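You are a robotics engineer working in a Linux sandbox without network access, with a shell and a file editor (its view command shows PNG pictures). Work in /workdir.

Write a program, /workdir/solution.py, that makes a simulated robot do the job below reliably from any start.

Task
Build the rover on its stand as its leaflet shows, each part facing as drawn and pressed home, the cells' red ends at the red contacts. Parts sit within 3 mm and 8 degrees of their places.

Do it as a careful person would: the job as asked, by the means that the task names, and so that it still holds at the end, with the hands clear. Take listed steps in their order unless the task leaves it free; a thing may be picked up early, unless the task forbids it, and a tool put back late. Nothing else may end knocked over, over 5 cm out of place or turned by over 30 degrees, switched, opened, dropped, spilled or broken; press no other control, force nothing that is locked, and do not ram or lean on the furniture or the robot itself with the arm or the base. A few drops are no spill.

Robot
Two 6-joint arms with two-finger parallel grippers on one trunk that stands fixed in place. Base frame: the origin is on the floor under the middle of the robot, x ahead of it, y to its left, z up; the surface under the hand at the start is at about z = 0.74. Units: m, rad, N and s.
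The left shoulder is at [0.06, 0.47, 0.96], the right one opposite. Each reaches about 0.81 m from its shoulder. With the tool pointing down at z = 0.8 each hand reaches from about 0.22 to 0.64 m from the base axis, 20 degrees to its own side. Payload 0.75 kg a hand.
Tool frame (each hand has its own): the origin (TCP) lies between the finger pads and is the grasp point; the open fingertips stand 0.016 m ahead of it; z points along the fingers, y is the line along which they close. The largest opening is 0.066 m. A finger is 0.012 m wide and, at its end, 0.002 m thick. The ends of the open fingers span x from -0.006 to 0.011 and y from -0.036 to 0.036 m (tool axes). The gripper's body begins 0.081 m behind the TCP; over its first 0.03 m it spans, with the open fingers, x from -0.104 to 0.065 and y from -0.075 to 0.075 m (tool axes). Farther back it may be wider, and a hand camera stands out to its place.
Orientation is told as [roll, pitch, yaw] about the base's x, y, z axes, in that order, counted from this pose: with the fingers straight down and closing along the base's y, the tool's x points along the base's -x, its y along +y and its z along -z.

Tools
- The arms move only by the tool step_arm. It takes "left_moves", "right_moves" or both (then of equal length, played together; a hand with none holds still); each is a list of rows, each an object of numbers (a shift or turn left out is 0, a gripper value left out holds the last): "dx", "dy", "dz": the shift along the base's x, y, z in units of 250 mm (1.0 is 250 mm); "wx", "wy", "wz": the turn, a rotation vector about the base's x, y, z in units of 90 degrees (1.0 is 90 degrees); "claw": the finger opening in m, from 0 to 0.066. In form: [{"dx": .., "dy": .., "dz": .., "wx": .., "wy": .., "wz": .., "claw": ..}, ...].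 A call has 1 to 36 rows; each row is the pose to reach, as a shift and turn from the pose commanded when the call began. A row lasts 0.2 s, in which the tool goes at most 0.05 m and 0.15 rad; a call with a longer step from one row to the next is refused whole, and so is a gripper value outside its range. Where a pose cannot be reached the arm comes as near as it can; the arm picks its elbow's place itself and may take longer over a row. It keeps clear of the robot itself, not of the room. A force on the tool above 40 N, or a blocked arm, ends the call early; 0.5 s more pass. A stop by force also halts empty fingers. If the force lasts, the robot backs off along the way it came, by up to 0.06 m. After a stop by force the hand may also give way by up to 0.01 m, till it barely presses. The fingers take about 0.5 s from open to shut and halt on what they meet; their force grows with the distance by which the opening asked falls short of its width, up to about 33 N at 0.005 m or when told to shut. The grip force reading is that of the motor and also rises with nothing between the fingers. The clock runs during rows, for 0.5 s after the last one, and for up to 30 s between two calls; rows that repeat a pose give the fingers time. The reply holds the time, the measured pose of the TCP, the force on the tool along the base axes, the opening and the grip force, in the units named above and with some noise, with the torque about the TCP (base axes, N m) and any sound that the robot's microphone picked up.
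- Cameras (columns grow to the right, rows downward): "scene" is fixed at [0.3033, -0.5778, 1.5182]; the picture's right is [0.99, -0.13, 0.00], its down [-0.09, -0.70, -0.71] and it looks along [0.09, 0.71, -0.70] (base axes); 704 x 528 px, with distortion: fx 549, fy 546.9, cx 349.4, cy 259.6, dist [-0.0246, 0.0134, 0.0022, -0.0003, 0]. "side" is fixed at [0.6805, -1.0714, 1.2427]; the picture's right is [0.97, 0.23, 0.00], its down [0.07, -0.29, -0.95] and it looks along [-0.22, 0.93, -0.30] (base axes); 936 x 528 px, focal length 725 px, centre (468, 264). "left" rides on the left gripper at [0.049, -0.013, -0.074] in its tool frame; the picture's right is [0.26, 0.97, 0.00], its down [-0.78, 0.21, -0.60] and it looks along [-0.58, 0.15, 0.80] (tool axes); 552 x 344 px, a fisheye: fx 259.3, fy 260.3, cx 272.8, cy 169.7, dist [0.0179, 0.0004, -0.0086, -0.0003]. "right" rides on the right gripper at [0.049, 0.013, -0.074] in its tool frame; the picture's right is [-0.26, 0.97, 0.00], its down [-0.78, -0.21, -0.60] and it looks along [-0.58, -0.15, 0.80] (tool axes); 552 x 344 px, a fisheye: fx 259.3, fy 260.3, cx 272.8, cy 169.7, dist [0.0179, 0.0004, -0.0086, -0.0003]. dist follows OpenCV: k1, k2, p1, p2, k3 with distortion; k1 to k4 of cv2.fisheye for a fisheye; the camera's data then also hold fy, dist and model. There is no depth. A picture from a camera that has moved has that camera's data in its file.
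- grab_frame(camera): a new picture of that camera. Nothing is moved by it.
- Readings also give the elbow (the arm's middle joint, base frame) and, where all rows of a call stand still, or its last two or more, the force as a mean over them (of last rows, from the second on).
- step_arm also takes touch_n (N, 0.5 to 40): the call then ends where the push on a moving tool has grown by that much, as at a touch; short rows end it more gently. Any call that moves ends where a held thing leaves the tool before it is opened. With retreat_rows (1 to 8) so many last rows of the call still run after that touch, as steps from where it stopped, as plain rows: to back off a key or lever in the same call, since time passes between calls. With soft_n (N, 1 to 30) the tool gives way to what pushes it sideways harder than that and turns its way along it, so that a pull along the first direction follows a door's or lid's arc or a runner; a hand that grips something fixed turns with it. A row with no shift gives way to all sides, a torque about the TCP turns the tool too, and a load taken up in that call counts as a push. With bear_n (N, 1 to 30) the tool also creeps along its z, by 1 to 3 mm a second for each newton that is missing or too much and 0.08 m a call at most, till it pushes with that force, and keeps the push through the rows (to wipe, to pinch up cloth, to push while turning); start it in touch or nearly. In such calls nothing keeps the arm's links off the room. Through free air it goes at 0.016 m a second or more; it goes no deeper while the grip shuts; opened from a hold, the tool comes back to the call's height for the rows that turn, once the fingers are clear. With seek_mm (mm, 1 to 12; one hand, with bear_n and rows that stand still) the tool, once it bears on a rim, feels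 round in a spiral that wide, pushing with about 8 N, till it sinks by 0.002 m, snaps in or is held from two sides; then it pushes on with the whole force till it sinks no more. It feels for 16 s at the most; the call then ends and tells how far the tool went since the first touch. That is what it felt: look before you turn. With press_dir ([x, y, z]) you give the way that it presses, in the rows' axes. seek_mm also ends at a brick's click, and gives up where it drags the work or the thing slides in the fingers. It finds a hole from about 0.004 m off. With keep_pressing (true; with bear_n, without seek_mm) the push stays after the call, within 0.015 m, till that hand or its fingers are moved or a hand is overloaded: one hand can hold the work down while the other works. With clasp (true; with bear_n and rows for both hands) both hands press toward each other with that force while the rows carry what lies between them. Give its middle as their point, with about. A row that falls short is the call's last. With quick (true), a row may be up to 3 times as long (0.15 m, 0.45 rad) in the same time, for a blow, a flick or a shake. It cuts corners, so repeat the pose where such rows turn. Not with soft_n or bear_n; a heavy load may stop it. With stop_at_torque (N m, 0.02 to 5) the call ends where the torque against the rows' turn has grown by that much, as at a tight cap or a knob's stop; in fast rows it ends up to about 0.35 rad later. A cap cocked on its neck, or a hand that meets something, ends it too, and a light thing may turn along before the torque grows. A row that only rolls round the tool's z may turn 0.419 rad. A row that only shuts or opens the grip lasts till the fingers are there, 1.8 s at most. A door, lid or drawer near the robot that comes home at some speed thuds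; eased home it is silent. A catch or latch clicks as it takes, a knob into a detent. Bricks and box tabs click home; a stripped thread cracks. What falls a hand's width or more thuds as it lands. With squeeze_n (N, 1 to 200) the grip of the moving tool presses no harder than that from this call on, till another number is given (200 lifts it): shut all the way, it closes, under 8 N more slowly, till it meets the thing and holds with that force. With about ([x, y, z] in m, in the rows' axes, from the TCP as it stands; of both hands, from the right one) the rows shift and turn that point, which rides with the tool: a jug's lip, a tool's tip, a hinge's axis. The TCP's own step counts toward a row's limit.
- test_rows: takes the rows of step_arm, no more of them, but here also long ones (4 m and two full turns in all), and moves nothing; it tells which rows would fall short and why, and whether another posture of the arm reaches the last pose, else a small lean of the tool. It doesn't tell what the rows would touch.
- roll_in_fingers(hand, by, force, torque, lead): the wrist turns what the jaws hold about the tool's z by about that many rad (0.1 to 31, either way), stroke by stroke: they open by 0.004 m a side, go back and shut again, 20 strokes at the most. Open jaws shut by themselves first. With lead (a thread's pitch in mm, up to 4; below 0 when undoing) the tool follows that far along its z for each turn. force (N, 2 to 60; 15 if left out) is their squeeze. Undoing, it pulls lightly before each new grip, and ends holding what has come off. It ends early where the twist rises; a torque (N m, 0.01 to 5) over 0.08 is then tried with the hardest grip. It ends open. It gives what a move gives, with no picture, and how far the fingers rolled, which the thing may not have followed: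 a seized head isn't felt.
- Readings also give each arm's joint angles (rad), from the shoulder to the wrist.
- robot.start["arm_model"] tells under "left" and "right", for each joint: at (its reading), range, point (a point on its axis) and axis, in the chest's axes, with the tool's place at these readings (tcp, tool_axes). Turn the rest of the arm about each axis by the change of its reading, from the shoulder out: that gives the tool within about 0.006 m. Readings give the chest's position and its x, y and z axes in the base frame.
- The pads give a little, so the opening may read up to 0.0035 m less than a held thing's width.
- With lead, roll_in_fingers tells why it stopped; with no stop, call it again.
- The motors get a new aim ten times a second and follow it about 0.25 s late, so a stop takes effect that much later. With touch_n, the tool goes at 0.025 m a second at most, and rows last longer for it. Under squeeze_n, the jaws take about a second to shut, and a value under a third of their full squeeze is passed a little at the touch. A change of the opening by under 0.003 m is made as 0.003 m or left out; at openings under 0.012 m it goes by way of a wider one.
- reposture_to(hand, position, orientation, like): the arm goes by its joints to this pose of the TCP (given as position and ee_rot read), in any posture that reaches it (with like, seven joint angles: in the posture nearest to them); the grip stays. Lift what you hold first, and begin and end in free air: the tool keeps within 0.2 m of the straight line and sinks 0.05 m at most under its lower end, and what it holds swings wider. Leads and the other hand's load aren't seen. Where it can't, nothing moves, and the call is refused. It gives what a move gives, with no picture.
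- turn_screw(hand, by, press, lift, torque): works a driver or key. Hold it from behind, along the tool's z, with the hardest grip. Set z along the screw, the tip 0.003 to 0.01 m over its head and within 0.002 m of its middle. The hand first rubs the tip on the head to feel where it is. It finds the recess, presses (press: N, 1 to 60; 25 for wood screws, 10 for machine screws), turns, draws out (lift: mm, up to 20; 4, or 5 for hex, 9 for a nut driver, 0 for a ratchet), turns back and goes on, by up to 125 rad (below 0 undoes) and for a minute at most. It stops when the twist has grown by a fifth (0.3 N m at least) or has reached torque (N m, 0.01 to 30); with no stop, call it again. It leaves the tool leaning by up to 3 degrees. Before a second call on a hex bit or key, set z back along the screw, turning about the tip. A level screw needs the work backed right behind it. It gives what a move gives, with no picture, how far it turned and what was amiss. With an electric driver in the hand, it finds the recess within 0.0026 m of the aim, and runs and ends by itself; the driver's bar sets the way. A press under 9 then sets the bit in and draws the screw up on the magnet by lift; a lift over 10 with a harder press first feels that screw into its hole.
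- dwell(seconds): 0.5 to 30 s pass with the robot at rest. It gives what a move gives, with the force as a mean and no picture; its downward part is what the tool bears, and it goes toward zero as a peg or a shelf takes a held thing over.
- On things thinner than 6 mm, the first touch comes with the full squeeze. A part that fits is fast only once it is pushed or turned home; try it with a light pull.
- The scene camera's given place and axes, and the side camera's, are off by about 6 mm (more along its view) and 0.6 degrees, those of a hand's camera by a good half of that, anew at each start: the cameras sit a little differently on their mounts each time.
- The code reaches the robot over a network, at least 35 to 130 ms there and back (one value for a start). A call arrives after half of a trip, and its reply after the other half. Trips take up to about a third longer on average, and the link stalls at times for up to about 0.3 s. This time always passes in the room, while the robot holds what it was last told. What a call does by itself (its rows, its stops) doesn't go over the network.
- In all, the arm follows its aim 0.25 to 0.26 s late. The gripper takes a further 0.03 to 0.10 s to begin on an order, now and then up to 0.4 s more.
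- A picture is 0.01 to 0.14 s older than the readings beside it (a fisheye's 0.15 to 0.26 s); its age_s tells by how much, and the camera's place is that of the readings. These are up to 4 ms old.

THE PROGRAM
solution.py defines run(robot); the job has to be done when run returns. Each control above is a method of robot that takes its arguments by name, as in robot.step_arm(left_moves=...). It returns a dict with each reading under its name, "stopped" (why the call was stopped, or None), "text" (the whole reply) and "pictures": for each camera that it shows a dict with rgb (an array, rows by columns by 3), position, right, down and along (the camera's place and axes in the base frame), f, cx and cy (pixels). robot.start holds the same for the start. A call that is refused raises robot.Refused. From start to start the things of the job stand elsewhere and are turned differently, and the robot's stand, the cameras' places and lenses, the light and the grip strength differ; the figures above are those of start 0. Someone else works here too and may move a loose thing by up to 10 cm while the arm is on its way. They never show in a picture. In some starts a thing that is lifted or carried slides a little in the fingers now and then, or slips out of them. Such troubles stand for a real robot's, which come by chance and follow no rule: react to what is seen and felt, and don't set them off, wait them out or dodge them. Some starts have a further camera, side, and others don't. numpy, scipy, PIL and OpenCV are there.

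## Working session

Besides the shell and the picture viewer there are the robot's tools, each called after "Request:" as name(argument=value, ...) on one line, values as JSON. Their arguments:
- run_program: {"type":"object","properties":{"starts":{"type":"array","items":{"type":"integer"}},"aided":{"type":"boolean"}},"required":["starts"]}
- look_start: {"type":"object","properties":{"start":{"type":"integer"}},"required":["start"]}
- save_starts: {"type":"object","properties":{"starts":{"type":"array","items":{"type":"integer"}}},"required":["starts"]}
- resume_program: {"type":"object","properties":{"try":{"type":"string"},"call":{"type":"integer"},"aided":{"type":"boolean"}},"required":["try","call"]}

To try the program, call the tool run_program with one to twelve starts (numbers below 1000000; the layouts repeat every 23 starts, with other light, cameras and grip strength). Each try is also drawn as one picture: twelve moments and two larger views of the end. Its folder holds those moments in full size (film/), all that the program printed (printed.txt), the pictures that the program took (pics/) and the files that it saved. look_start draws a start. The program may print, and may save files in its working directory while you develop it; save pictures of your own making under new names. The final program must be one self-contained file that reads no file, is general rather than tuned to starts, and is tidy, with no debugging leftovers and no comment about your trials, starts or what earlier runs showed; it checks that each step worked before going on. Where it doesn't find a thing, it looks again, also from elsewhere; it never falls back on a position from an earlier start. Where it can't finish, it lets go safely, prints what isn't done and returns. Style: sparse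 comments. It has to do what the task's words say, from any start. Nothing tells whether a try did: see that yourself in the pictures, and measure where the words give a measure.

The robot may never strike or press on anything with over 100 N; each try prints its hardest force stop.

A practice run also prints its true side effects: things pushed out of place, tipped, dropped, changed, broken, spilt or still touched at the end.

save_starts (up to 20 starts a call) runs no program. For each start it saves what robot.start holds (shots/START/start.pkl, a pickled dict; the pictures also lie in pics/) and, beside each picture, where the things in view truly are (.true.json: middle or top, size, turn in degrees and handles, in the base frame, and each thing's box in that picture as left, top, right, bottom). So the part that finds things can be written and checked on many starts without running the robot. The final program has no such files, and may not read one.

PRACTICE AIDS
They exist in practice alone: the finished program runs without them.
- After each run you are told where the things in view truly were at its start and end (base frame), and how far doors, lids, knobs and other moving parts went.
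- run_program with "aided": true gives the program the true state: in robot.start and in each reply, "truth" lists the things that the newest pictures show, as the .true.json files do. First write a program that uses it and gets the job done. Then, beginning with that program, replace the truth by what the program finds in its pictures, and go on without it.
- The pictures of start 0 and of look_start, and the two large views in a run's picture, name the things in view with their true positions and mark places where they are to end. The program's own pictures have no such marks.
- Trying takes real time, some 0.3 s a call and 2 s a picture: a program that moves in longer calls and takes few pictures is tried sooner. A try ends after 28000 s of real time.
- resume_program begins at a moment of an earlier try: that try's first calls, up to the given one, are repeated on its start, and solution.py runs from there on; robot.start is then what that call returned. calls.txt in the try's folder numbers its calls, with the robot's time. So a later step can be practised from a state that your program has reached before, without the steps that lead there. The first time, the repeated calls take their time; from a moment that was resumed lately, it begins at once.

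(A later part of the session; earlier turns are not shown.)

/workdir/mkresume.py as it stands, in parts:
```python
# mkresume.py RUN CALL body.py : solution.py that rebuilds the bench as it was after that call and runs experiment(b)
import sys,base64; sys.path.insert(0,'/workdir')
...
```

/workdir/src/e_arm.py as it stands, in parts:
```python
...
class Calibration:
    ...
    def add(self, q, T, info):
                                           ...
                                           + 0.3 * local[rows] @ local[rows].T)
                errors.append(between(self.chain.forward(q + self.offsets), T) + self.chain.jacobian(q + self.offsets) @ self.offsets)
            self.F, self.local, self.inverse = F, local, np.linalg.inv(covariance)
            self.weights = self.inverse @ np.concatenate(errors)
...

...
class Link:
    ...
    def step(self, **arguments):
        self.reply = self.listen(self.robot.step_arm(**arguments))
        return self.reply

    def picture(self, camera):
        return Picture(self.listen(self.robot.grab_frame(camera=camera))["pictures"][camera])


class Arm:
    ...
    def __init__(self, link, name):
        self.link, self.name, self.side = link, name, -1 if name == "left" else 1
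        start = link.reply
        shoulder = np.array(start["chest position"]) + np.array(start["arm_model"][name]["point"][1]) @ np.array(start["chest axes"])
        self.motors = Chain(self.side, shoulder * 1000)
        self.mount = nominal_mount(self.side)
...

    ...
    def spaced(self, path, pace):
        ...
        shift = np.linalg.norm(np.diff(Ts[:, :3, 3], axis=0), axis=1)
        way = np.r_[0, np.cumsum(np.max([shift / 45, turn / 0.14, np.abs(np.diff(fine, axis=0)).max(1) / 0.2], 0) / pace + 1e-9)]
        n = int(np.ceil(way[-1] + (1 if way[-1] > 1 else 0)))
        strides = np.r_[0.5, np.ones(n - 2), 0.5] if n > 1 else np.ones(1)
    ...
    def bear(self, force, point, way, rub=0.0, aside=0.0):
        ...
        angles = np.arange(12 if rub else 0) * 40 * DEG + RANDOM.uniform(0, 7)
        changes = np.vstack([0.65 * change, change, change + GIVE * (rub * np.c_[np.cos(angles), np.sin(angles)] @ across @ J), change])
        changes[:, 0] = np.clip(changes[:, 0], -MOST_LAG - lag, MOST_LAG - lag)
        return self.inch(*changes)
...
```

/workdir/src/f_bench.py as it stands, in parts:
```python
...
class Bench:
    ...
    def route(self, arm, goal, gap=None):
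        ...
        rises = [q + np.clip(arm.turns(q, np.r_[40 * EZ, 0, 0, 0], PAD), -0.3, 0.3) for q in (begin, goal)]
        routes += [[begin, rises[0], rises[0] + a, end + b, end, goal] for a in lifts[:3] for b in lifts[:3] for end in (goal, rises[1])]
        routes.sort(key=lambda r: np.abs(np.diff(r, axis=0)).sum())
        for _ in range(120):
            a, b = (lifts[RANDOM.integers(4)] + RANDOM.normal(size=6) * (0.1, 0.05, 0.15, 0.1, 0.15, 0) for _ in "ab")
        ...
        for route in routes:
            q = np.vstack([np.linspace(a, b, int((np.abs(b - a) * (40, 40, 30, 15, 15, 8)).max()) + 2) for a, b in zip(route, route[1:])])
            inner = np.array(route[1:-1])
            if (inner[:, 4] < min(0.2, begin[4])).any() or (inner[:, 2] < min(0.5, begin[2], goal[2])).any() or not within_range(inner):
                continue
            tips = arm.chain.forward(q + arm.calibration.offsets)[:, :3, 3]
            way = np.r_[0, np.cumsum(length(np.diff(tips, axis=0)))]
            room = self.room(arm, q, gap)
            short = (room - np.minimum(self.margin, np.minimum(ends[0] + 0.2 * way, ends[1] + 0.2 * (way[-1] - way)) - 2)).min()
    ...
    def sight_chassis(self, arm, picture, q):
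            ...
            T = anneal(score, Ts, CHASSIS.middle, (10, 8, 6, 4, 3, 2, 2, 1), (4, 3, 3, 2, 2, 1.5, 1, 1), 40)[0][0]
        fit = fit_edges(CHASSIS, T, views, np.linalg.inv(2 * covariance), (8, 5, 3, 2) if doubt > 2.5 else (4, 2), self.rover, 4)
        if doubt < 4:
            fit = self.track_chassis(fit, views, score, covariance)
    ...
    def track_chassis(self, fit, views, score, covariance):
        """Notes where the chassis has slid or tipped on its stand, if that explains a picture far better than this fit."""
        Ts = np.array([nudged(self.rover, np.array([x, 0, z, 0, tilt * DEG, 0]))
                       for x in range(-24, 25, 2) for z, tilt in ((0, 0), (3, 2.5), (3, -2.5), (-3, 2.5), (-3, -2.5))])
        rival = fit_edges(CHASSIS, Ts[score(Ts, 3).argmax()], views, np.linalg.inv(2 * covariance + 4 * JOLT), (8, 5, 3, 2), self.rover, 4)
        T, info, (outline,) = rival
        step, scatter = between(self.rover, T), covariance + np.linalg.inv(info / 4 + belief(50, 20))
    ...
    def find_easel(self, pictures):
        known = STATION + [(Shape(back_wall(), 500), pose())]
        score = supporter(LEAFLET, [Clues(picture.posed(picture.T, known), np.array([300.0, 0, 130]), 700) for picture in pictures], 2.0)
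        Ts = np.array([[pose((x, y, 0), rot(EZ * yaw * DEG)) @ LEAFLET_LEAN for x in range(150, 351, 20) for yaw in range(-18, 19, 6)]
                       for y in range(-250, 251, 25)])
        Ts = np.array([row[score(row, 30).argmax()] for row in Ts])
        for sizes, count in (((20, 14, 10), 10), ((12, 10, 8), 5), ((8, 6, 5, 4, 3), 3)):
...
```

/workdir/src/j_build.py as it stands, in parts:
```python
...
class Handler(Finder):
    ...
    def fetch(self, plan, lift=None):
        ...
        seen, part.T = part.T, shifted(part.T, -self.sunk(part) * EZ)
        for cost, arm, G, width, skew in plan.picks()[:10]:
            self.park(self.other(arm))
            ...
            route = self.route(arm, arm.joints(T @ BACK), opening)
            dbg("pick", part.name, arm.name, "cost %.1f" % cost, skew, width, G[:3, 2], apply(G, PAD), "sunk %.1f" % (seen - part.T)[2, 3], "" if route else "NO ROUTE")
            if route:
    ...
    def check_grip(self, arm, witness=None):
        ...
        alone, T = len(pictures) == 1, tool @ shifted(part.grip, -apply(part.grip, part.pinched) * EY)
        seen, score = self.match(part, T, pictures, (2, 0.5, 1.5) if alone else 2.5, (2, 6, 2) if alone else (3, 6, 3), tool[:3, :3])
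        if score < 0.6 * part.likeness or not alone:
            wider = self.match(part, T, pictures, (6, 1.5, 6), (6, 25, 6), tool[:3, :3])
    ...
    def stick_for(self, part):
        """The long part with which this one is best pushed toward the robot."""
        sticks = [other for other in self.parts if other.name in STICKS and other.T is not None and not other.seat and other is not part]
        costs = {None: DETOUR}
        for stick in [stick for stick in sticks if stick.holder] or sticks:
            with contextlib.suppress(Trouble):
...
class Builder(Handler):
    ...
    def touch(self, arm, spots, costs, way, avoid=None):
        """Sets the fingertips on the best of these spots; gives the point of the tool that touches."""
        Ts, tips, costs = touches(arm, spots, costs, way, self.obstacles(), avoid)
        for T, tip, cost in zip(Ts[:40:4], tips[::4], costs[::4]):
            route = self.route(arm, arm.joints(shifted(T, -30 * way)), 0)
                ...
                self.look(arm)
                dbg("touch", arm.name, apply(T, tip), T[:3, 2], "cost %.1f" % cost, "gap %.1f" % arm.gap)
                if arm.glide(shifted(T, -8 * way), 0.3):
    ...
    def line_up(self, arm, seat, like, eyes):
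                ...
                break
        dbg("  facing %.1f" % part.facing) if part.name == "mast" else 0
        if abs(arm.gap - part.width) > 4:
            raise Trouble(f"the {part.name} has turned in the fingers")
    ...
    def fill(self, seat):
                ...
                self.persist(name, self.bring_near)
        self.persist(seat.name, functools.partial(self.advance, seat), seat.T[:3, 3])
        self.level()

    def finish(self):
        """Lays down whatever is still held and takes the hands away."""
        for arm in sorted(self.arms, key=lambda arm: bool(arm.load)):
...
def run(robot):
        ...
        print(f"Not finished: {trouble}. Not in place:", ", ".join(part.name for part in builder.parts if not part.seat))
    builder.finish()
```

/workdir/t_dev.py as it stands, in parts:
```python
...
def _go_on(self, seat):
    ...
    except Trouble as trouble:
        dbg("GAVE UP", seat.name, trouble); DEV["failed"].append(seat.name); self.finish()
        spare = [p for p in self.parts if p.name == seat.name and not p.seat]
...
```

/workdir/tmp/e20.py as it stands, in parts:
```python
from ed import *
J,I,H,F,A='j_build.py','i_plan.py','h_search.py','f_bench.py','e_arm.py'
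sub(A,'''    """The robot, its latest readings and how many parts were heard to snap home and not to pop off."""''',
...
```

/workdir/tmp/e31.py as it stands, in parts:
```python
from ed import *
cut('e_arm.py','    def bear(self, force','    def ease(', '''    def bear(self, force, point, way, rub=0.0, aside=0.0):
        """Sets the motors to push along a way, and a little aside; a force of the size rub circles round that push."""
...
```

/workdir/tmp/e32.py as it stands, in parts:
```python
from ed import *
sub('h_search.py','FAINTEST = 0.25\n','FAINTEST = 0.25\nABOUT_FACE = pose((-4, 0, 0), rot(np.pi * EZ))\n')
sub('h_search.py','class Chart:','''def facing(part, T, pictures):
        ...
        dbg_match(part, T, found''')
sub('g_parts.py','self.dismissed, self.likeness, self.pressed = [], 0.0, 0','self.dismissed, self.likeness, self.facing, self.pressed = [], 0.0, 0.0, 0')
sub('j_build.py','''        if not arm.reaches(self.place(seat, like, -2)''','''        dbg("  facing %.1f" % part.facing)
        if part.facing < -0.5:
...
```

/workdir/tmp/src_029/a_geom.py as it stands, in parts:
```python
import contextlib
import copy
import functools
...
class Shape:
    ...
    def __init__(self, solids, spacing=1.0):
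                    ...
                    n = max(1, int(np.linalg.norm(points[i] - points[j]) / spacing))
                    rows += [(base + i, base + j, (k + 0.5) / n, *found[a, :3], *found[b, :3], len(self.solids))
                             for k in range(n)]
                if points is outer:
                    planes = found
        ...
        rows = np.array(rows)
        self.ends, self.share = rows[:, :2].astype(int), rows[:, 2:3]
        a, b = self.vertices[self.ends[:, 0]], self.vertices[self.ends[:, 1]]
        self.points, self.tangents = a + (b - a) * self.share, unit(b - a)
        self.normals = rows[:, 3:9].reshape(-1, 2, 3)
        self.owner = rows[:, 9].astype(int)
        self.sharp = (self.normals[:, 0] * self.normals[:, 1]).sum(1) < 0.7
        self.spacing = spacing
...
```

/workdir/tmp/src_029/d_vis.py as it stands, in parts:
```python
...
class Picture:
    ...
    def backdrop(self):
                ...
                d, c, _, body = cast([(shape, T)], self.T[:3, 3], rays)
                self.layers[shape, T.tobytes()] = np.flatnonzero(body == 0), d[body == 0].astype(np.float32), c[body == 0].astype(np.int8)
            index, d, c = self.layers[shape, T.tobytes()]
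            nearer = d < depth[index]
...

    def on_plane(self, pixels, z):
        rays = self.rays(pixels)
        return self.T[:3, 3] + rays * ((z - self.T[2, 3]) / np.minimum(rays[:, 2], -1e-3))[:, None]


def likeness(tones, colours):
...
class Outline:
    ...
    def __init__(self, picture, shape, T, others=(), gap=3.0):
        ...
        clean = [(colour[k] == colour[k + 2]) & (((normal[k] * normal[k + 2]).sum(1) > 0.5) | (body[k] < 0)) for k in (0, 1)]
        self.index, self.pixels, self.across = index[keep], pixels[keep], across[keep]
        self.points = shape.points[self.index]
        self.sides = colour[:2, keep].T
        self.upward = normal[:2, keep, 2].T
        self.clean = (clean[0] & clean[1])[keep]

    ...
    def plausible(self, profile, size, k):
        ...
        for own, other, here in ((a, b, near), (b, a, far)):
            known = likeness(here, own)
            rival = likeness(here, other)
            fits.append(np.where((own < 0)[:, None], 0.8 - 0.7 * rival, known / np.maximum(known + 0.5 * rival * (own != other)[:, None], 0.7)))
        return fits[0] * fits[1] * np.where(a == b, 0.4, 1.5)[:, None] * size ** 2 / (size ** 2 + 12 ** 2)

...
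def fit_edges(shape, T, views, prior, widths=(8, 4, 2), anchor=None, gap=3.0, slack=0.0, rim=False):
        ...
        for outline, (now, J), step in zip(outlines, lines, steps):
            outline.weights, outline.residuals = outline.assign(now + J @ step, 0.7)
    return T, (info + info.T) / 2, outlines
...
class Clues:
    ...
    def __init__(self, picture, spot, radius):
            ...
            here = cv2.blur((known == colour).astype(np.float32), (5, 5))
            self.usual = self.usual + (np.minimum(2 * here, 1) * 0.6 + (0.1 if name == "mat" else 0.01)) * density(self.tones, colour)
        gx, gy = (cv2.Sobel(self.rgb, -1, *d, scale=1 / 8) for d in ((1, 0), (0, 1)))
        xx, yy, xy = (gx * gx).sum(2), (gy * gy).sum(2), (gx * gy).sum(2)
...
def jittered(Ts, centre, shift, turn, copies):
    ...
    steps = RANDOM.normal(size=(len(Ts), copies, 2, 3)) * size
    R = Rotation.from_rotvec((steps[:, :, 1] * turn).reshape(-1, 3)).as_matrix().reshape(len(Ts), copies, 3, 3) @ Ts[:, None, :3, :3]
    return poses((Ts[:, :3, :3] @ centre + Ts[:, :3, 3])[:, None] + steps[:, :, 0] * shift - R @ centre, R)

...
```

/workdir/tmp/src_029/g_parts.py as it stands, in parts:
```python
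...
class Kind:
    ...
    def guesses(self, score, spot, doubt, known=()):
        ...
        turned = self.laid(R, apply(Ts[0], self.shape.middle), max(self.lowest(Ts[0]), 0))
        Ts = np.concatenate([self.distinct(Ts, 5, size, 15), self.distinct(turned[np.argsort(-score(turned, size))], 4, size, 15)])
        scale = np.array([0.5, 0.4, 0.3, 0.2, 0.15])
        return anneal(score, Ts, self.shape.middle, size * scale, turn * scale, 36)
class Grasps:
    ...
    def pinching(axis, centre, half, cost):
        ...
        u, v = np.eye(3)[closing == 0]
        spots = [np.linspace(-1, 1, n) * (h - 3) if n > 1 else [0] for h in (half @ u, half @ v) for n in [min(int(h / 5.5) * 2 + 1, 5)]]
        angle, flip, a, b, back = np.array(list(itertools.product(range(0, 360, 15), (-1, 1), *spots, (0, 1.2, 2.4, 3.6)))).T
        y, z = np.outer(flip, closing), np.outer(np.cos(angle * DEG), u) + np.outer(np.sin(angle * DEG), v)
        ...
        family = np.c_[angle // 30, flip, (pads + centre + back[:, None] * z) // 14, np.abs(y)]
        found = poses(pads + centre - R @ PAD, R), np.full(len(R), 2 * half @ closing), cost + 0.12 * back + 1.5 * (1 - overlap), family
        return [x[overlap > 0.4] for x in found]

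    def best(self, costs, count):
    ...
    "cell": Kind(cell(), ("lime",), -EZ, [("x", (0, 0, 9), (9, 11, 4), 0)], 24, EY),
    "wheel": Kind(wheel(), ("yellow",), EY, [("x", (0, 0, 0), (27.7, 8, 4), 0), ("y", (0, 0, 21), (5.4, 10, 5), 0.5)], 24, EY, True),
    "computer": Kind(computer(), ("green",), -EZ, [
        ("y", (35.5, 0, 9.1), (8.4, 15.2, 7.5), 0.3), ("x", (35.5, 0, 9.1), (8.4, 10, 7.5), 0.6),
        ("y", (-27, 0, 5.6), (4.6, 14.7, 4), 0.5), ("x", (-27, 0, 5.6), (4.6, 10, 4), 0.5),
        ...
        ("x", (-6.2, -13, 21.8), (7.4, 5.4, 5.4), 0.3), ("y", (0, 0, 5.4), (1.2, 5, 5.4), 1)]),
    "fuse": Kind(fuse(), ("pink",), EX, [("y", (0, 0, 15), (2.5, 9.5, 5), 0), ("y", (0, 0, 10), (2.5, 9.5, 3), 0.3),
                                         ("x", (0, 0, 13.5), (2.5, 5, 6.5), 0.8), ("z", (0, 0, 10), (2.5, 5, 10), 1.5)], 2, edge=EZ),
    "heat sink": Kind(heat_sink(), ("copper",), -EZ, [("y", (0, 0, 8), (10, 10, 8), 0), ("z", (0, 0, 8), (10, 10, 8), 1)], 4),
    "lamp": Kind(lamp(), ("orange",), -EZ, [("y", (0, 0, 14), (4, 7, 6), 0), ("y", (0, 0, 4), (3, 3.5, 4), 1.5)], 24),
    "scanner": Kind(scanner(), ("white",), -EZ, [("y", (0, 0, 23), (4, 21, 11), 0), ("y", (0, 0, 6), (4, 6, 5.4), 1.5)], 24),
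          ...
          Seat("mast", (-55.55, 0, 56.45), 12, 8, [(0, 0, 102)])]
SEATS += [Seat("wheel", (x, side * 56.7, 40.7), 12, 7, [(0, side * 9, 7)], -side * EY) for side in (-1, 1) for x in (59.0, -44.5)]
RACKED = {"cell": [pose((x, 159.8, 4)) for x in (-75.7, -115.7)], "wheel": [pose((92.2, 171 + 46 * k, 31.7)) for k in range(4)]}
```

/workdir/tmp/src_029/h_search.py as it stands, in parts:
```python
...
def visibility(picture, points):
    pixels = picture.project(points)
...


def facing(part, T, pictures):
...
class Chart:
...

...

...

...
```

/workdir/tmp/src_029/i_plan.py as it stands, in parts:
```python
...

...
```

```bash
cd /workdir/tmp; cp -r ../src src_pre_tidy; python - <<'E'
from ed import *
f='d_vis.py'
sub(f,'''                self.layers[shape, T.tobytes()] = np.flatnonzero(body == 0), d[body == 0].astype(np.float32), c[body == 0].astype(np.int8)
''','''                index = np.flatnonzero(body == 0)
                self.layers[shape, T.tobytes()] = index, d[index].astype(np.float32), c[index].astype(np.int8)
''')
sub(f,'''            known = likeness(here, own)
            rival = likeness(here, other)
            fits.append(np.where((own < 0)[:, None], 0.8 - 0.7 * rival, known / np.maximum(known + 0.5 * rival * (own != other)[:, None], 0.7)))
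''','''            known, rival = likeness(here, own), likeness(here, other)
            share = known / np.maximum(known + 0.5 * rival * (own != other)[:, None], 0.7)
            fits.append(np.where((own < 0)[:, None], 0.8 - 0.7 * rival, share))
''')
sub(f,'''            self.usual = self.usual + (np.minimum(2 * here, 1) * 0.6 + (0.1 if name == "mat" else 0.01)) * density(self.tones, colour)
''','''            expected = np.minimum(2 * here, 1) * 0.6 + (0.1 if name == "mat" else 0.01)
            self.usual = self.usual + expected * density(self.tones, colour)
''')
sub(f,'''    R = Rotation.from_rotvec((steps[:, :, 1] * turn).reshape(-1, 3)).as_matrix().reshape(len(Ts), copies, 3, 3) @ Ts[:, None, :3, :3]
''','''    turns = Rotation.from_rotvec((steps[:, :, 1] * turn).reshape(-1, 3)).as_matrix()
    R = turns.reshape(len(Ts), copies, 3, 3) @ Ts[:, None, :3, :3]
''')
f='e_arm.py'
sub(f,'''                errors.append(between(self.chain.forward(q + self.offsets), T) + self.chain.jacobian(q + self.offsets) @ self.offsets)
''','''                angles = q + self.offsets
                errors.append(between(self.chain.forward(angles), T) + self.chain.jacobian(angles) @ self.offsets)
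''')
sub(f,'''        start = link.reply
        shoulder = np.array(start["chest position"]) + np.array(start["arm_model"][name]["point"][1]) @ np.array(start["chest axes"])
''','''        start = link.reply
        shoulder = start["chest position"] + np.array(start["arm_model"][name]["point"][1]) @ np.array(start["chest axes"])
''')
sub(f,'''        way = np.r_[0, np.cumsum(np.max([shift / 45, turn / 0.14, np.abs(np.diff(fine, axis=0)).max(1) / 0.2], 0) / pace + 1e-9)]
''','''        rows = np.max([shift / 45, turn / 0.14, np.abs(np.diff(fine, axis=0)).max(1) / 0.2], 0)
        way = np.r_[0, np.cumsum(rows / pace + 1e-9)]
''')
sub(f,'''        changes = np.vstack([0.65 * change, change, change + GIVE * (rub * np.c_[np.cos(angles), np.sin(angles)] @ across @ J), change])
''','''        rubbing = GIVE * (rub * np.c_[np.cos(angles), np.sin(angles)] @ across @ J)
        changes = np.vstack([0.65 * change, change, change + rubbing, change])
''')
f='f_bench.py'
sub(f,'''        routes += [[begin, rises[0], rises[0] + a, end + b, end, goal] for a in lifts[:3] for b in lifts[:3] for end in (goal, rises[1])]
''','''        routes += [[begin, rises[0], rises[0] + a, end + b, end, goal]
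                   for a in lifts[:3] for b in lifts[:3] for end in (goal, rises[1])]
''')
sub(f,'''            q = np.vstack([np.linspace(a, b, int((np.abs(b - a) * (40, 40, 30, 15, 15, 8)).max()) + 2) for a, b in zip(route, route[1:])])
            inner = np.array(route[1:-1])
            if (inner[:, 4] < min(0.2, begin[4])).any() or (inner[:, 2] < min(0.5, begin[2], goal[2])).any() or not within_range(inner):
                continue
''','''            inner = np.array(route[1:-1])
            if (inner[:, [2, 4]] < (min(0.5, begin[2], goal[2]), min(0.2, begin[4]))).any() or not within_range(inner):
                continue
            q = np.vstack([np.linspace(a, b, int((np.abs(b - a) * (40, 40, 30, 15, 15, 8)).max()) + 2)
                           for a, b in zip(route, route[1:])])
''')
sub(f,'''        fit = fit_edges(CHASSIS, T, views, np.linalg.inv(2 * covariance), (8, 5, 3, 2) if doubt > 2.5 else (4, 2), self.rover, 4)
''','''        widths = (8, 5, 3, 2) if doubt > 2.5 else (4, 2)
        fit = fit_edges(CHASSIS, T, views, np.linalg.inv(2 * covariance), widths, self.rover, 4)
''')
sub(f,'''        rival = fit_edges(CHASSIS, Ts[score(Ts, 3).argmax()], views, np.linalg.inv(2 * covariance + 4 * JOLT), (8, 5, 3, 2), self.rover, 4)
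''','''        prior = np.linalg.inv(2 * covariance + 4 * JOLT)
        rival = fit_edges(CHASSIS, Ts[score(Ts, 3).argmax()], views, prior, (8, 5, 3, 2), self.rover, 4)
''')
sub(f,'''        score = supporter(LEAFLET, [Clues(picture.posed(picture.T, known), np.array([300.0, 0, 130]), 700) for picture in pictures], 2.0)
        Ts = np.array([[pose((x, y, 0), rot(EZ * yaw * DEG)) @ LEAFLET_LEAN for x in range(150, 351, 20) for yaw in range(-18, 19, 6)]
                       for y in range(-250, 251, 25)])
''','''        clues = [Clues(picture.posed(picture.T, known), np.array([300.0, 0, 130]), 700) for picture in pictures]
        score = supporter(LEAFLET, clues, 2.0)
        Ts = np.array([[pose((x, y, 0), rot(EZ * yaw * DEG)) @ LEAFLET_LEAN
                        for x in range(150, 351, 20) for yaw in range(-18, 19, 6)] for y in range(-250, 251, 25)])
''')
sub(f,'''if that explains a picture far better than this fit."""''','''if this fit would put the arm far from its place."""''')
f='g_parts.py'
sub(f,'''        Ts = np.concatenate([self.distinct(Ts, 5, size, 15), self.distinct(turned[np.argsort(-score(turned, size))], 4, size, 15)])
''','''        turned = turned[np.argsort(-score(turned, size))]
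        Ts = np.concatenate([self.distinct(Ts, 5, size, 15), self.distinct(turned, 4, size, 15)])
''')
sub(f,'''        spots = [np.linspace(-1, 1, n) * (h - 3) if n > 1 else [0] for h in (half @ u, half @ v) for n in [min(int(h / 5.5) * 2 + 1, 5)]]
''','''        spots = [np.linspace(-1, 1, 5 if h >= 11 else 3) * (h - 3) if h >= 5.5 else [0] for h in (half @ u, half @ v)]
''')
sub(f,'''        found = poses(pads + centre - R @ PAD, R), np.full(len(R), 2 * half @ closing), cost + 0.12 * back + 1.5 * (1 - overlap), family
        return [x[overlap > 0.4] for x in found]
''','''        Ts, widths = poses(pads + centre - R @ PAD, R), np.full(len(R), 2 * half @ closing)
        return [x[overlap > 0.4] for x in (Ts, widths, cost + 0.12 * back + 1.5 * (1 - overlap), family)]
''')
sub(f,'''    "wheel": Kind(wheel(), ("yellow",), EY, [("x", (0, 0, 0), (27.7, 8, 4), 0), ("y", (0, 0, 21), (5.4, 10, 5), 0.5)], 24, EY, True),
''','''    "wheel": Kind(wheel(), ("yellow",), EY, [
        ("x", (0, 0, 0), (27.7, 8, 4), 0), ("y", (0, 0, 21), (5.4, 10, 5), 0.5)], 24, EY, True),
''')
sub(f,'''    "fuse": Kind(fuse(), ("pink",), EX, [("y", (0, 0, 15), (2.5, 9.5, 5), 0), ("y", (0, 0, 10), (2.5, 9.5, 3), 0.3),
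                                         ("x", (0, 0, 13.5), (2.5, 5, 6.5), 0.8), ("z", (0, 0, 10), (2.5, 5, 10), 1.5)], 2, edge=EZ),
''','''    "fuse": Kind(fuse(), ("pink",), EX, [
        ("y", (0, 0, 15), (2.5, 9.5, 5), 0), ("y", (0, 0, 10), (2.5, 9.5, 3), 0.3),
        ("x", (0, 0, 13.5), (2.5, 5, 6.5), 0.8), ("z", (0, 0, 10), (2.5, 5, 10), 1.5)], 2, edge=EZ),
''')
sub(f,'''[(0, side * 9, 7)], -side * EY) for side in (-1, 1) for x in (59.0, -44.5)]
''','''[(0, side * 9, 7)], -side * EY)
          for side in (-1, 1) for x in (59.0, -44.5)]
''')
f='h_search.py'
sub(f,'''    pixels = picture.project(points)
    return np.mean(picture.inside(pixels) & (sample(picture.backdrop[0], pixels) > np.linalg.norm(points - picture.T[:3, 3], axis=1) - 12))
''','''    pixels, reach = picture.project(points), length(points - picture.T[:3, 3])
    return np.mean(picture.inside(pixels) & (sample(picture.backdrop[0], pixels) > reach - 12))
''')
sub(f,'''        light, shown = picture.tones(sample(picture.smooth, picture.project(spots)))[:, 0], picture.inside(picture.project(spots))
''','''        pixels = picture.project(spots)
        light, shown = picture.tones(sample(picture.smooth, pixels))[:, 0], picture.inside(pixels)
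''')
sub(f,'''            pixels, reach = picture.project(self.points[index]), np.linalg.norm(self.points[index] - picture.T[:3, 3], axis=1)
            shown = picture.inside(pixels) & (sample(picture.backdrop[0], pixels) > reach - 15) & (picture.focal[0] / reach > 0.45)
            self.rays.append((index[shown], pixels[shown], np.minimum(picture.focal[0] / reach[shown], 1)))
''','''            pixels, reach = picture.project(self.points[index]), length(self.points[index] - picture.T[:3, 3])
            scale = picture.focal[0] / reach
            shown = picture.inside(pixels) & (sample(picture.backdrop[0], pixels) > reach - 15) & (scale > 0.45)
            self.rays.append((index[shown], pixels[shown], np.minimum(scale[shown], 1)))
''')
sub(f,'''            views = self.witnesses(pictures, spot, part)
            if views and all(apart(T, other)[0] > 15 for _, other in taken) and kind.scorer(views, spot, 10)(T[None], 3)[0] > FAINTEST:
''','''            views, free = self.witnesses(pictures, spot, part), all(apart(T, other)[0] > 15 for _, other in taken)
            if views and free and kind.scorer(views, spot, 10)(T[None], 3)[0] > FAINTEST:
''')
sub(f,'''        return sorted((part for part in self.parts if part.T is None and not part.holder), key=lambda part: list(KINDS).index(part.name))
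''','''        return [part for name in KINDS for part in self.parts if part.name == name and part.T is None and not part.holder]
''')
sub(f,'''1.5 * self.parked(arm) + 100 * bool(arm.load) for arm in self.arms]
''','''1.5 * self.parked(arm) + 100 * bool(arm.load)
                 for arm in self.arms]
''')
sub(f,'''                arm = self.observer(spot, 120 + part.shape.radius, elevation=elevation, unlike=[p.T[:3, 3] for p in views], but=[part])
''','''                eyes = [view.T[:3, 3] for view in views]
                arm = self.observer(spot, 120 + part.shape.radius, elevation=elevation, unlike=eyes, but=[part])
''')
sub(f,'''            steps = np.c_[Ts[:, :3, :3] @ shape.middle + Ts[:, :3, 3] - middle, Rotation.from_matrix(Ts[:, :3, :3] @ T[:3, :3].T).as_rotvec()]
''','''            steps = np.c_[Ts[:, :3, :3] @ shape.middle + Ts[:, :3, 3] - middle,
                          Rotation.from_matrix(Ts[:, :3, :3] @ T[:3, :3].T).as_rotvec()]
''')
sub(f,'''        dbg("facing %.1f" % part.facing) if part.name == "mast" else 0
''','''        dbg_facing(part)
''')
f='i_plan.py'
sub(f,'''        room = np.minimum(*(sphere_gap(*spheres, *avoid) for spheres in (hand_at(Ts[some], 0.0, arm.side), arm.limb(arm.strain(Ts[some])[0]))))
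''','''        hand, limb = hand_at(Ts[some], 0.0, arm.side), arm.limb(arm.strain(Ts[some])[0])
        room = np.minimum(sphere_gap(*hand, *avoid), sphere_gap(*limb, *avoid))
''')
sub(f,'''        room = sphere_gap(*hand_at(Gs[keep], grasps.widths[index[keep]] + OPEN / 2, taker.side), mine.reshape(-1, 3), np.tile(sizes, 2) + 2)
''','''        theirs = hand_at(Gs[keep], grasps.widths[index[keep]] + OPEN / 2, taker.side)
        room = sphere_gap(*theirs, mine.reshape(-1, 3), np.tile(sizes, 2) + 2)
''')
sub(f,'''        mine, sizes = hand_at(G, np.array(0.0), arm.side)
        nested = (np.abs(Gs[keep, :3, 1] @ G[:3, 1]) > 0.6) & (sphere_gap(*hand_at(Gs[keep], np.array(0.0), taker.side), mine, sizes) < 3)
''','''        shut = sphere_gap(*hand_at(Gs[keep], np.array(0.0), taker.side), *hand_at(G, np.array(0.0), arm.side))
        nested = (np.abs(Gs[keep, :3, 1] @ G[:3, 1]) > 0.6) & (shut < 3)
''')
sub(f,'''        obstacles, widths = self.bench.obstacles(self.part), np.broadcast_to(widths, Ts.shape[:-2])
        cost = hardship(arm, Ts, widths, opening, obstacles, [25 * EZ], leeway=self.bench.leeway)
''','''        obstacles, leeway, widths = self.bench.obstacles(self.part), self.bench.leeway, np.broadcast_to(widths, Ts.shape[:-2])
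        cost = hardship(arm, Ts, widths, opening, obstacles, [25 * EZ], leeway=leeway)
''')
sub(f,'''widths[ok] + opening, 0, obstacles, leeway=self.bench.leeway)''','''widths[ok] + opening, 0, obstacles, leeway=leeway)''')
sub(f,'''                found += [(arm, skew, self.picking(arm, self.part.T, everything, skew)) for arm in self.values for skew in skews]
        favourites = {arm: np.min([cost.min(1) for other, _, cost in found if other is arm], 0) + self.grasps.costs for arm in self.values}
        least = min(favourites[arm].min() for arm in self.values) + min(self.worth(arm).min() for arm in self.values)
        while self.sweeps < 3 and min((favourites[arm] + self.values[arm]).min() for arm in self.values) > least + RELAY * (self.sweeps + 1) + 3 * self.sweeps:
            self.sweep(favourites)
''','''                found += [(arm, skew, self.picking(arm, self.part.T, everything, skew)) for arm in arms for skew in skews]
        favourites = {arm: np.min([cost.min(1) for other, _, cost in found if other is arm], 0) + grasps.costs for arm in arms}
        least = min(favourites[arm].min() for arm in arms) + min(self.worth(arm).min() for arm in arms)
        while self.sweeps < 3:
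            if min((favourites[arm] + self.values[arm]).min() for arm in arms) <= least + RELAY + (RELAY + 3) * self.sweeps:
                break
            self.sweep(favourites)
''')
sub(f,'''        everything, found = np.arange(len(self.grasps.Ts)), []
''','''        arms, grasps, everything, found = self.bench.arms, self.grasps, np.arange(len(self.grasps.Ts)), []
''')
sub(f,'''            total = cost + np.minimum(self.worth(arm), self.grasps.costs + DETOUR)[:, None]
            for k in self.grasps.best(total.min(1), 12):
''','''            total = cost + np.minimum(self.worth(arm), grasps.costs + DETOUR)[:, None]
            for k in grasps.best(total.min(1), 12):
''')
sub(f,'''self.kind.symmetries[like] @ self.grasps.Ts[k], self.grasps.widths[k], skew))''','''self.kind.symmetries[like] @ grasps.Ts[k], grasps.widths[k], skew))''')
sub(f,'''        Ts = poses(middle + RANDOM.uniform((230, -200, 70), (480, 200, 240), (6000, 3)), Rotation.random(6000, random_state=RANDOM).as_matrix())
''','''        spots = middle + RANDOM.uniform((230, -200, 70), (480, 200, 240), (6000, 3))
        Ts = poses(spots, Rotation.random(len(spots), random_state=RANDOM).as_matrix())
''')
sub(f,'''                cost[some] += tightness(clearance(obstacles, centres, radii + 25) / 10) + hardship(hand, Ts[some] @ grasp @ BACK, gap, OPEN, obstacles)
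''','''                cost[some] += tightness(clearance(obstacles, centres, radii + 25) / 10)
                cost[some] += hardship(hand, Ts[some] @ grasp @ BACK, gap, OPEN, obstacles)
''')
sub(f,'''        obstacles, leeway, widths = self.bench.obstacles(self.part), self.bench.leeway / 2, np.broadcast_to(widths[:, None], cost.shape)
''','''        obstacles, leeway = self.bench.obstacles(self.part), self.bench.leeway / 2
        widths = np.broadcast_to(widths[:, None], cost.shape)
''')
sub(f,'''            ok = np.isfinite(cost)
            cost[ok] += 0.1 * hardship(arm, pose(share * shifts[0]) @ Ts[ok], widths[ok], 0, obstacles, (), slack - share, leeway)
''','''            ok, away = np.isfinite(cost), pose(share * shifts[0])
            cost[ok] += 0.1 * hardship(arm, away @ Ts[ok], widths[ok], 0, obstacles, (), slack - share, leeway)
''')
sub(f,'''        room, remoteness = clearance(things, skin + np.array(shifts)[:, None], np.ones(len(skin)), 40), self.bench.remoteness(end)
        if room.min() < 0 or (np.abs(end[:2] - (50, 0)) > (220, 390)).any() or remoteness > max(self.bench.remoteness(part.middle) - 15, 620):
''','''        room = clearance(things, skin + np.array(shifts)[:, None], np.ones(len(skin)), 40)
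        remoteness, farthest = self.bench.remoteness(end), max(self.bench.remoteness(part.middle) - 15, 620)
        if room.min() < 0 or (np.abs(end[:2] - (50, 0)) > (220, 390)).any() or remoteness > farthest:
''')
f='j_build.py'
sub(f,'''        seen, score = self.match(part, T, pictures, (2, 0.5, 1.5) if alone else 2.5, (2, 6, 2) if alone else (3, 6, 3), tool[:3, :3])
''','''        shift, turn = ((2, 0.5, 1.5), (2, 6, 2)) if alone else (2.5, (3, 6, 3))
        seen, score = self.match(part, T, pictures, shift, turn, tool[:3, :3])
''')
sub(f,'''        sticks = [other for other in self.parts if other.name in STICKS and other.T is not None and not other.seat and other is not part]
''','''        sticks = [other for other in self.parts
                  if other.name in STICKS and other.T is not None and not other.seat and other is not part]
''')
sub(f,'''        dbg("  facing %.1f" % part.facing) if part.name == "mast" else 0
''','''        dbg_facing(part)
''')
sub(f,'''        self.persist(seat.name, functools.partial(self.advance, seat), seat.T[:3, 3])
        self.level()
''','''        while not any(part.seat is seat for part in self.parts):
            self.persist(seat.name, functools.partial(self.advance, seat), seat.T[:3, 3])
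            snaps = self.link.snaps
            self.stand_back()
            for part in self.parts:
                if part.seat is seat and self.link.snaps < snaps:
                    part.seat = None
        self.level()
''')
sub(f,'''    def finish(self):
''','''    def stand_back(self):
''')
sub(f,'builder.finish()','builder.stand_back()')
E
cd ..; sed -i 's/self.finish()/self.stand_back()/' t_dev.py; cat >> t_dev.py <<'E'
def dbg_facing(part):
    if part.name == "mast": dbg("  facing %.1f" % part.facing)
E
grep -n "dbg\|finish\|jolted" V.py tmp/dry.py | cut -c1-260; sed -n '/    def fill/,$p' src/j_build.py
```

```text
V.py:3:def dbg(*a): print(*a)
V.py:4:def dbg_match(*a): pass
V.py:5:dbg_step=dbg_sight=dbg_jolt=dbg_match
V.py:107:    n=int(re.search(r'p(\d+) identify',open(f'/workdir/runs/{run}/dbg.txt').read()).group(1)); L,b=bench_from(run,n); P=[]
tmp/dry.py:5:def dbg(*a):
tmp/dry.py:7:def dbg_after(*a): pass
tmp/dry.py:26:    def look(s,arm,*but): s.link.jolted=False; return Seen
tmp/dry.py:42:            except Trouble as e: print('GAVE UP',e); B.finish()
    def fill(self, seat):
        # What follows the bumper has to come near while the bumper is still loose and can rake it in.
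        for name in ("mast", "range sensor") if seat.name == "bumper" else ("mast",) if seat is SEATS[0] else ():
            with contextlib.suppress(Trouble):
                self.persist(name, self.bring_near)
        while not any(part.seat is seat for part in self.parts):
            self.persist(seat.name, functools.partial(self.advance, seat), seat.T[:3, 3])
            snaps = self.link.snaps
            self.stand_back()
            for part in self.parts:
                if part.seat is seat and self.link.snaps < snaps:
                    part.seat = None
        self.level()

    def stand_back(self):
        """Lays down whatever is still held and takes the hands away."""
        for arm in sorted(self.arms, key=lambda arm: bool(arm.load)):
            with contextlib.suppress(Trouble):
                if arm.load:
                    self.put_aside(arm)
            with contextlib.suppress(Trouble):
                self.park(arm)


def run(robot):
    builder = Builder(robot, [Part(seat.name) for seat in SEATS])
    try:
        builder.survey(pictures=builder.set_up())
        for seat in SEATS:
            builder.fill(seat)
    except Trouble as trouble:
        print(f"Not finished: {trouble}. Not in place:", ", ".join(part.name for part in builder.parts if not part.seat))
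    builder.stand_back()
```

```bash
cd /workdir; grep -l "Error\|Refused" runs/0[12]*/printed.txt | while read f; do echo "$f: $(grep -h 'Error\|Refused' $f | tail -1 | cut -c1-150)"; done; cat runs/02[5-9]*/printed.txt | grep -i warn | sort | uniq -c | head; cat tmp/dry.py; cat tmp/dd.sh
```

```text
exec(open('/workdir/V.py').read())
np.set_printoptions(precision=1)
QUIET=("lies",'  feel','  press','  eased','grip','watch','closed','peck','slid','after','steady')
B=None
def dbg(*a):
    if not str(a[0]).startswith(QUIET): print('%4.0f'%(B.link.reply['t'] if B else 0),*a)
def dbg_after(*a): pass
class Kin:
    """Rows are followed exactly; the world is an oracle."""
    def __init__(s,b): s.b=b; s.cmd={a.name:a.motors.forward(a.aim) for a in b.arms}; s.r=dict(b.link.reply); s.r['t']=0; s.snap=False; s.want=None
    def step_arm(s,**k):
        r=s.r=dict(s.r); r['stopped']=None; r['text']='heard: snap'*s.snap; s.snap=False
        for a in s.b.arms:
            h=a.name
            if h+'_moves' in k:
                rows=k[h+'_moves']; assert len(rows)<=36; T0=P=s.cmd[h]; r['t']+=.6+.2*len(rows)
                for w in rows:
                    T=nudged(T0,row_step(w)); d=apart(P,T); assert d[0]<50 and d[1]<.15,d; P=T
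                s.cmd[h]=T; qa=a.motors.solve(T)[0]; q=a.q; goal=qa+a.sag(qa+a.sag(qa)); pl=.8*a.play(goal); q=np.clip(q,goal-pl,goal+pl); T=a.motors.forward(q)
                if (qa>JOINT_RANGE[:,1]).any() or (qa<JOINT_RANGE[:,0]).any(): print('LIMIT',h,qa)
                r[h+'_position']=T[:3,3]/1000; r[h+'_ee_rot']=Rotation.from_matrix(T[:3,:3]@TOOL_DOWN).as_euler('xyz'); r[h+"_ft_force"]=r[h+"_torque"]=np.zeros(3)
                if 'claw' in rows[-1]: r[h+'_finger_gap']=rows[-1]['claw'] or (s.want or 0)/1000
        return r
class Seen: sighted=True
class Dry(Builder):
    def look(s,arm,*but): s.link.jolted=False; return Seen
    def examine(s,part): pass
    @staticmethod
    def match(part,T,*a): return T,1.0
    def close_on(s,arm,part,seen,G,width,skew=(0,0)):
        s.link.robot.want=width-.8; g=Builder.close_on(s,arm,part,seen,G,width,skew); s.link.robot.want=None; return g
    def press(s,arm,*a): s.link.robot.snap=True; arm.grip(None)
def bench_at(run,i=18):
    L,b=bench_from(run,i,Dry)
    for a in b.arms: b.link.reply[a.name+"_ft_force"]=b.link.reply[a.name+"_torque"]=np.zeros(3); a.tare()
    b.link.robot=Kin(b); b.link.reply=b.link.robot.r; return b
if __name__=='__main__':
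    B=bench_at(sys.argv[1],int(sys.argv[2]) if len(sys.argv)>2 else 18); t=time.time()
    for seat in SEATS:
        if not any(p.seat is seat for p in B.parts):
            try: B.fill(seat)
            except Trouble as e: print('GAVE UP',e); B.finish()
    print('cpu',time.time()-t,'t',B.link.reply['t'])
#!/bin/bash
# dd.sh RUN PIC : dry run into tmp/d_RUN.txt
cd /workdir; OMP_NUM_THREADS=1 timeout 560 python -u tmp/dry.py $1 $2 2>&1 | grep -v "  eyes" | cut -c1-160 > tmp/d_$1.txt
```

```bash
cd /workdir/tmp; python - <<'E'
from ed import *
sub('e_arm.py','''        self.reply = self.listen(self.robot.step_arm(**arguments))
        return self.reply
''','''        try:
            self.reply = self.listen(self.robot.step_arm(**arguments))
        except self.robot.Refused as refusal:
            raise Trouble(f"a move was refused ({refusal})") from refusal
        return self.reply
''')
sub('j_build.py','''        for name in ("mast", "range sensor") if seat.name == "bumper" else ("mast",) if seat is SEATS[0] else ():
''','''        early = ("mast",) if seat is SEATS[0] else ("mast", "range sensor") if seat.name == "bumper" else ()
        for name in early:
''')
sub('j_build.py','''        # What follows the bumper has to come near while the bumper is still loose and can rake it in.
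''','''        # A part that lies far away has to come near while another is still loose and can rake it in.
''')
sub('j_build.py','''            for part in self.parts:
                if part.seat is seat and self.link.snaps < snaps:
                    part.seat = None
''','''            for part in self.parts:
                if part.seat is seat and self.link.snaps < snaps:
                    dbg("!! popped", part.name)
                    part.seat = None
''')
sub('j_build.py','''        for T, tip, cost in zip(Ts[:40:4], tips[::4], costs[::4]):''','''        for T, tip in zip(Ts[:40:4], tips[::4]):''')
sub('j_build.py','''        Ts, tips, costs = touches(arm, spots, costs, way, self.obstacles(), avoid)''','''        Ts, tips, _ = touches(arm, spots, costs, way, self.obstacles(), avoid)''')
sub('j_build.py',''' T[:3, 2], "cost %.1f" % cost, "gap''',''' T[:3, 2], "gap''')
sub('j_build.py','''        for cost, arm, G, width, skew in plan.picks()[:10]:''','''        for _, arm, G, width, skew in plan.picks()[:10]:''')
sub('j_build.py','''"cost %.1f" % cost, skew,''','''"cost %.1f" % _, skew,''')
sub('h_search.py','''        found, _, outlines = fit_edges(shape, Ts[0], [(p, p.bodies) for p in pictures], M.T @ prior @ M, (5, 3, 2), T, 2, 0.3)
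''','''        found, *_ = fit_edges(shape, Ts[0], [(p, p.bodies) for p in pictures], M.T @ prior @ M, (5, 3, 2), T, 2, 0.3)
''')
sub('h_search.py','dbg_match(part, T, found, pictures, outlines, scores[0])','dbg_match(part, T, found, pictures, _[1], scores[0])')
sub('a_geom.py','''import contextlib
''','''"""Builds the rover on its stand.

Each part is found by fitting its shape to pictures, grasped (regrasped where need be), lined up over its
socket under both hands' cameras and pressed in until it is heard to snap home.
"""

import contextlib
''')
E
cd ..; sed -i 's/^dbg_step=dbg_sight=dbg_jolt=dbg_match/dbg_step=dbg_sight=dbg_jolt=dbg_facing=dbg_match/' V.py; sed -i 's/B.finish()/B.stand_back()/; s/s.link.jolted=False; //; s/    """Rows are followed exactly; the world is an oracle."""/    Refused=KeyboardInterrupt/' tmp/dry.py
cat > final.py <<'E'
import re, ast, build
s = ''.join(l for l in build.source().splitlines(True) if not re.match(r'\s*dbg\w*\(', l))
s = re.sub(r'\n+(# -{20,} )', r'\n\n\n\1', s).rstrip() + '\n'
assert 'dbg' not in s
tree = ast.parse(s); open('solution.py', 'w').write(s)
print(len(s.splitlines()), 'lines', len(s), 'bytes; longest', max(map(len, s.splitlines())))
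loads = {n.id for n in ast.walk(tree) if isinstance(n, ast.Name) and isinstance(n.ctx, ast.Load)} | {n.attr for n in ast.walk(tree) if isinstance(n, ast.Attribute) and isinstance(n.ctx, ast.Load)}
for n in ast.walk(tree):
    name = n.name if isinstance(n, (ast.FunctionDef, ast.ClassDef)) else n.id if isinstance(n, ast.Name) else n.attr if isinstance(n, ast.Attribute) else None
    if name and name not in loads and not name.startswith('_'): print('unused', n.lineno, name)
    if isinstance(n, ast.FunctionDef):
        used = {m.id for m in ast.walk(n) if isinstance(m, ast.Name) and isinstance(m.ctx, ast.Load)}
        for v in {m.id for m in ast.walk(n) if isinstance(m, ast.Name)} | {a.arg for a in n.args.args}:
            if v not in used and v not in ('_', 'self'): print('unused local', n.name, v)
import builtins
stores = {n.id for n in ast.walk(tree) if isinstance(n, ast.Name) and not isinstance(n.ctx, ast.Load)} | {n.name for n in ast.walk(tree) if isinstance(n, (ast.FunctionDef, ast.ClassDef, ast.ExceptHandler))} | {n.arg for n in ast.walk(tree) if isinstance(n, ast.arg)} | {a.asname or a.name for n in ast.walk(tree) if isinstance(n, (ast.Import, ast.ImportFrom)) for a in n.names} | set(dir(builtins))
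print('undefined', {n.id for n in ast.walk(tree) if isinstance(n, ast.Name)} - stores)
E
python final.py; tmp/dd.sh 028_start124 19; tail -30 tmp/d_028_start124.txt; grep -c "GAVE\|!!" tmp/d_028_start124.txt
```

```text
2893 lines 150487 bytes; longest 130
unused 2885 run
unused 662 on_plane
unused local ending slack
unused local ending arm
unused 172 owner
unused 714 upward
unused 806 residuals
undefined set()
 664 next mast left [('stroke', 6.3), ('set_down', 11.2)]
 671 stroke mast left [  0. 130.   0.] height -4.0
 681 aside mast left [0.] [ 14.7 286.5   9. ]
 695 pick bumper left cost 8.5 (0, 0) 12.0 [ 1.  -0.3  0. ] [-3. 38. 14.] sunk -1.3 
 712 next bumper left [('finish', inf), ('hand_over', 8.9)]
 741 next bumper right [('finish', 0.1)]
 758 touch left [ 74.    0.  101.5] [ 0.1 -0.7 -0.7] gap 0.0
 767 hold
 777   lift left 0 12.4 [0. 0. 0.]
 789 pick range sensor left cost 14.0 (0, 12) 10.0 [-1.   0.   0.3] [3.5 0.  4.5] sunk 0.0 
 808 next range sensor left [('finish', inf), ('hand_over', 8.0)]
 839 next range sensor right [('finish', 0.1)]
 854 touch left [ 74.    0.  101.5] [-0.1 -0.9 -0.5] gap 0.0
 863 hold
 874   lift left 0 11.2 [0. 0. 0.]
 886 pick mast left cost 7.3 (0, 0) 34.0 [-1.   0.   0.3] [ 0.  0. 93.] sunk -1.5 
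 899 next mast left [('finish', inf), ('hand_over', 8.7)]
 935 next mast right [('finish', 0.9)]
 971 pick wheel left cost 7.3 (0, 0) 20.0 [ 0.3  0.  -1. ] [-5.4  0.  20.3] sunk 0.4 
 988 next wheel left [('finish', inf), ('hand_over', 8.5)]
1012 next wheel right [('finish', 0.4)]
1052 pick wheel left cost 6.7 (0, 0) 55.4 [ 0.  -0.7 -0.7] [0. 0. 0.] sunk 0.4 
1070 next wheel left [('finish', inf), ('hand_over', 8.1), ('set_down', 7.4)]
1093 pick wheel right cost 0.6 (0, 0) 55.4 [-0.4 -0.9  0.4] [0. 0. 0.] sunk -1.2 
1109 next wheel right [('finish', 0.4)]
1144 pick wheel left cost 1.2 (0, 0) 55.4 [ 0.  -0.7 -0.7] [0. 0. 0.] sunk 0.4 
1158 next wheel left [('finish', 0.9)]
1188 pick wheel left cost 1.0 (0, 0) 55.4 [ 0.  -0.9 -0.5] [0. 0. 0.] sunk 0.4 
1204 next wheel left [('finish', 0.4)]
cpu 90.50031065940857 t 1234.000000000001
0
```

```bash
cd /workdir/tmp; python - <<'E'
from ed import *
sub('d_vis.py','''
    def on_plane(self, pixels, z):
        rays = self.rays(pixels)
        return self.T[:3, 3] + rays * ((z - self.T[2, 3]) / np.minimum(rays[:, 2], -1e-3))[:, None]
''','')
sub('d_vis.py','''        self.upward = normal[:2, keep, 2].T
''','')
sub('d_vis.py','''outline.weights, outline.residuals = outline.assign(now + J @ step, 0.7)''','''outline.weights = outline.assign(now + J @ step, 0.7)[0]''')
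sub('d_vis.py','''        self.index, self.pixels, self.across = index[keep], pixels[keep], across[keep]
        self.points = shape.points[self.index]
''','''        self.points, self.pixels, self.across = shape.points[index[keep]], pixels[keep], across[keep]
''')
sub('a_geom.py','''        self.owner = rows[:, 9].astype(int)
''','')
sub('a_geom.py','''                    rows += [(base + i, base + j, (k + 0.5) / n, *found[a, :3], *found[b, :3], len(self.solids))
                             for k in range(n)]
''','''                    rows += [(base + i, base + j, (k + 0.5) / n, *found[a, :3], *found[b, :3]) for k in range(n)]
''')
sub('a_geom.py','''        self.ends, self.share = rows[:, :2].astype(int), rows[:, 2:3]
        a, b = self.vertices[self.ends[:, 0]], self.vertices[self.ends[:, 1]]
        self.points, self.tangents = a + (b - a) * self.share, unit(b - a)
''','''        a, b = self.vertices[rows[:, :2].T.astype(int)]
        self.points, self.tangents = a + (b - a) * rows[:, 2:3], unit(b - a)
''')
E
cd ..; grep -n "\.ends\|\.share\|\.index\b" src/*.py | cut -c1-140; python final.py; OMP_NUM_THREADS=1 S=100 python tmp/sg.py 30 029_start138; python build.py t_dev.py; cp -r src tmp/src_034
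```

```text
src/a_geom.py:158:            self.colours.append(COLOUR_NAMES.index(colour))
src/d_vis.py:35:        points = points[colour == COLOUR_NAMES.index("mat")]
src/d_vis.py:62:        known = cv2.erode(np.uint8(~np.isin(self.backdrop[1], (-1, COLOUR_NAMES.index("paper")))), np.ones((7, 7))) > 0
src/d_vis.py:64:            return np.max([self.clues.favour(COLOUR_NAMES.index(c)) for c in colours], 0).clip(0) * known
src/d_vis.py:66:        plain = (self.clues.favour(COLOUR_NAMES.index("grey")) > -0.7) & known
src/d_vis.py:159:                & ~(colour == COLOUR_NAMES.index("blind")).any(0))
src/d_vis.py:345:        index = looks.index(np.einsum("hji,hj->hi", R, eye - p) - looks.shape.middle)
src/f_bench.py:60:        return self.arms[1 - self.arms.index(arm)]
src/g_parts.py:106:        closing, half = np.eye(3)["xyz".index(axis)], np.array(half, float)
2884 lines 150045 bytes; longest 130
unused 2876 run
unused local ending slack
unused local ending arm
undefined set()
029_start138 6 [1.03 0.35 0.6  0.09 0.12 0.15] 4 s
2987 lines
```

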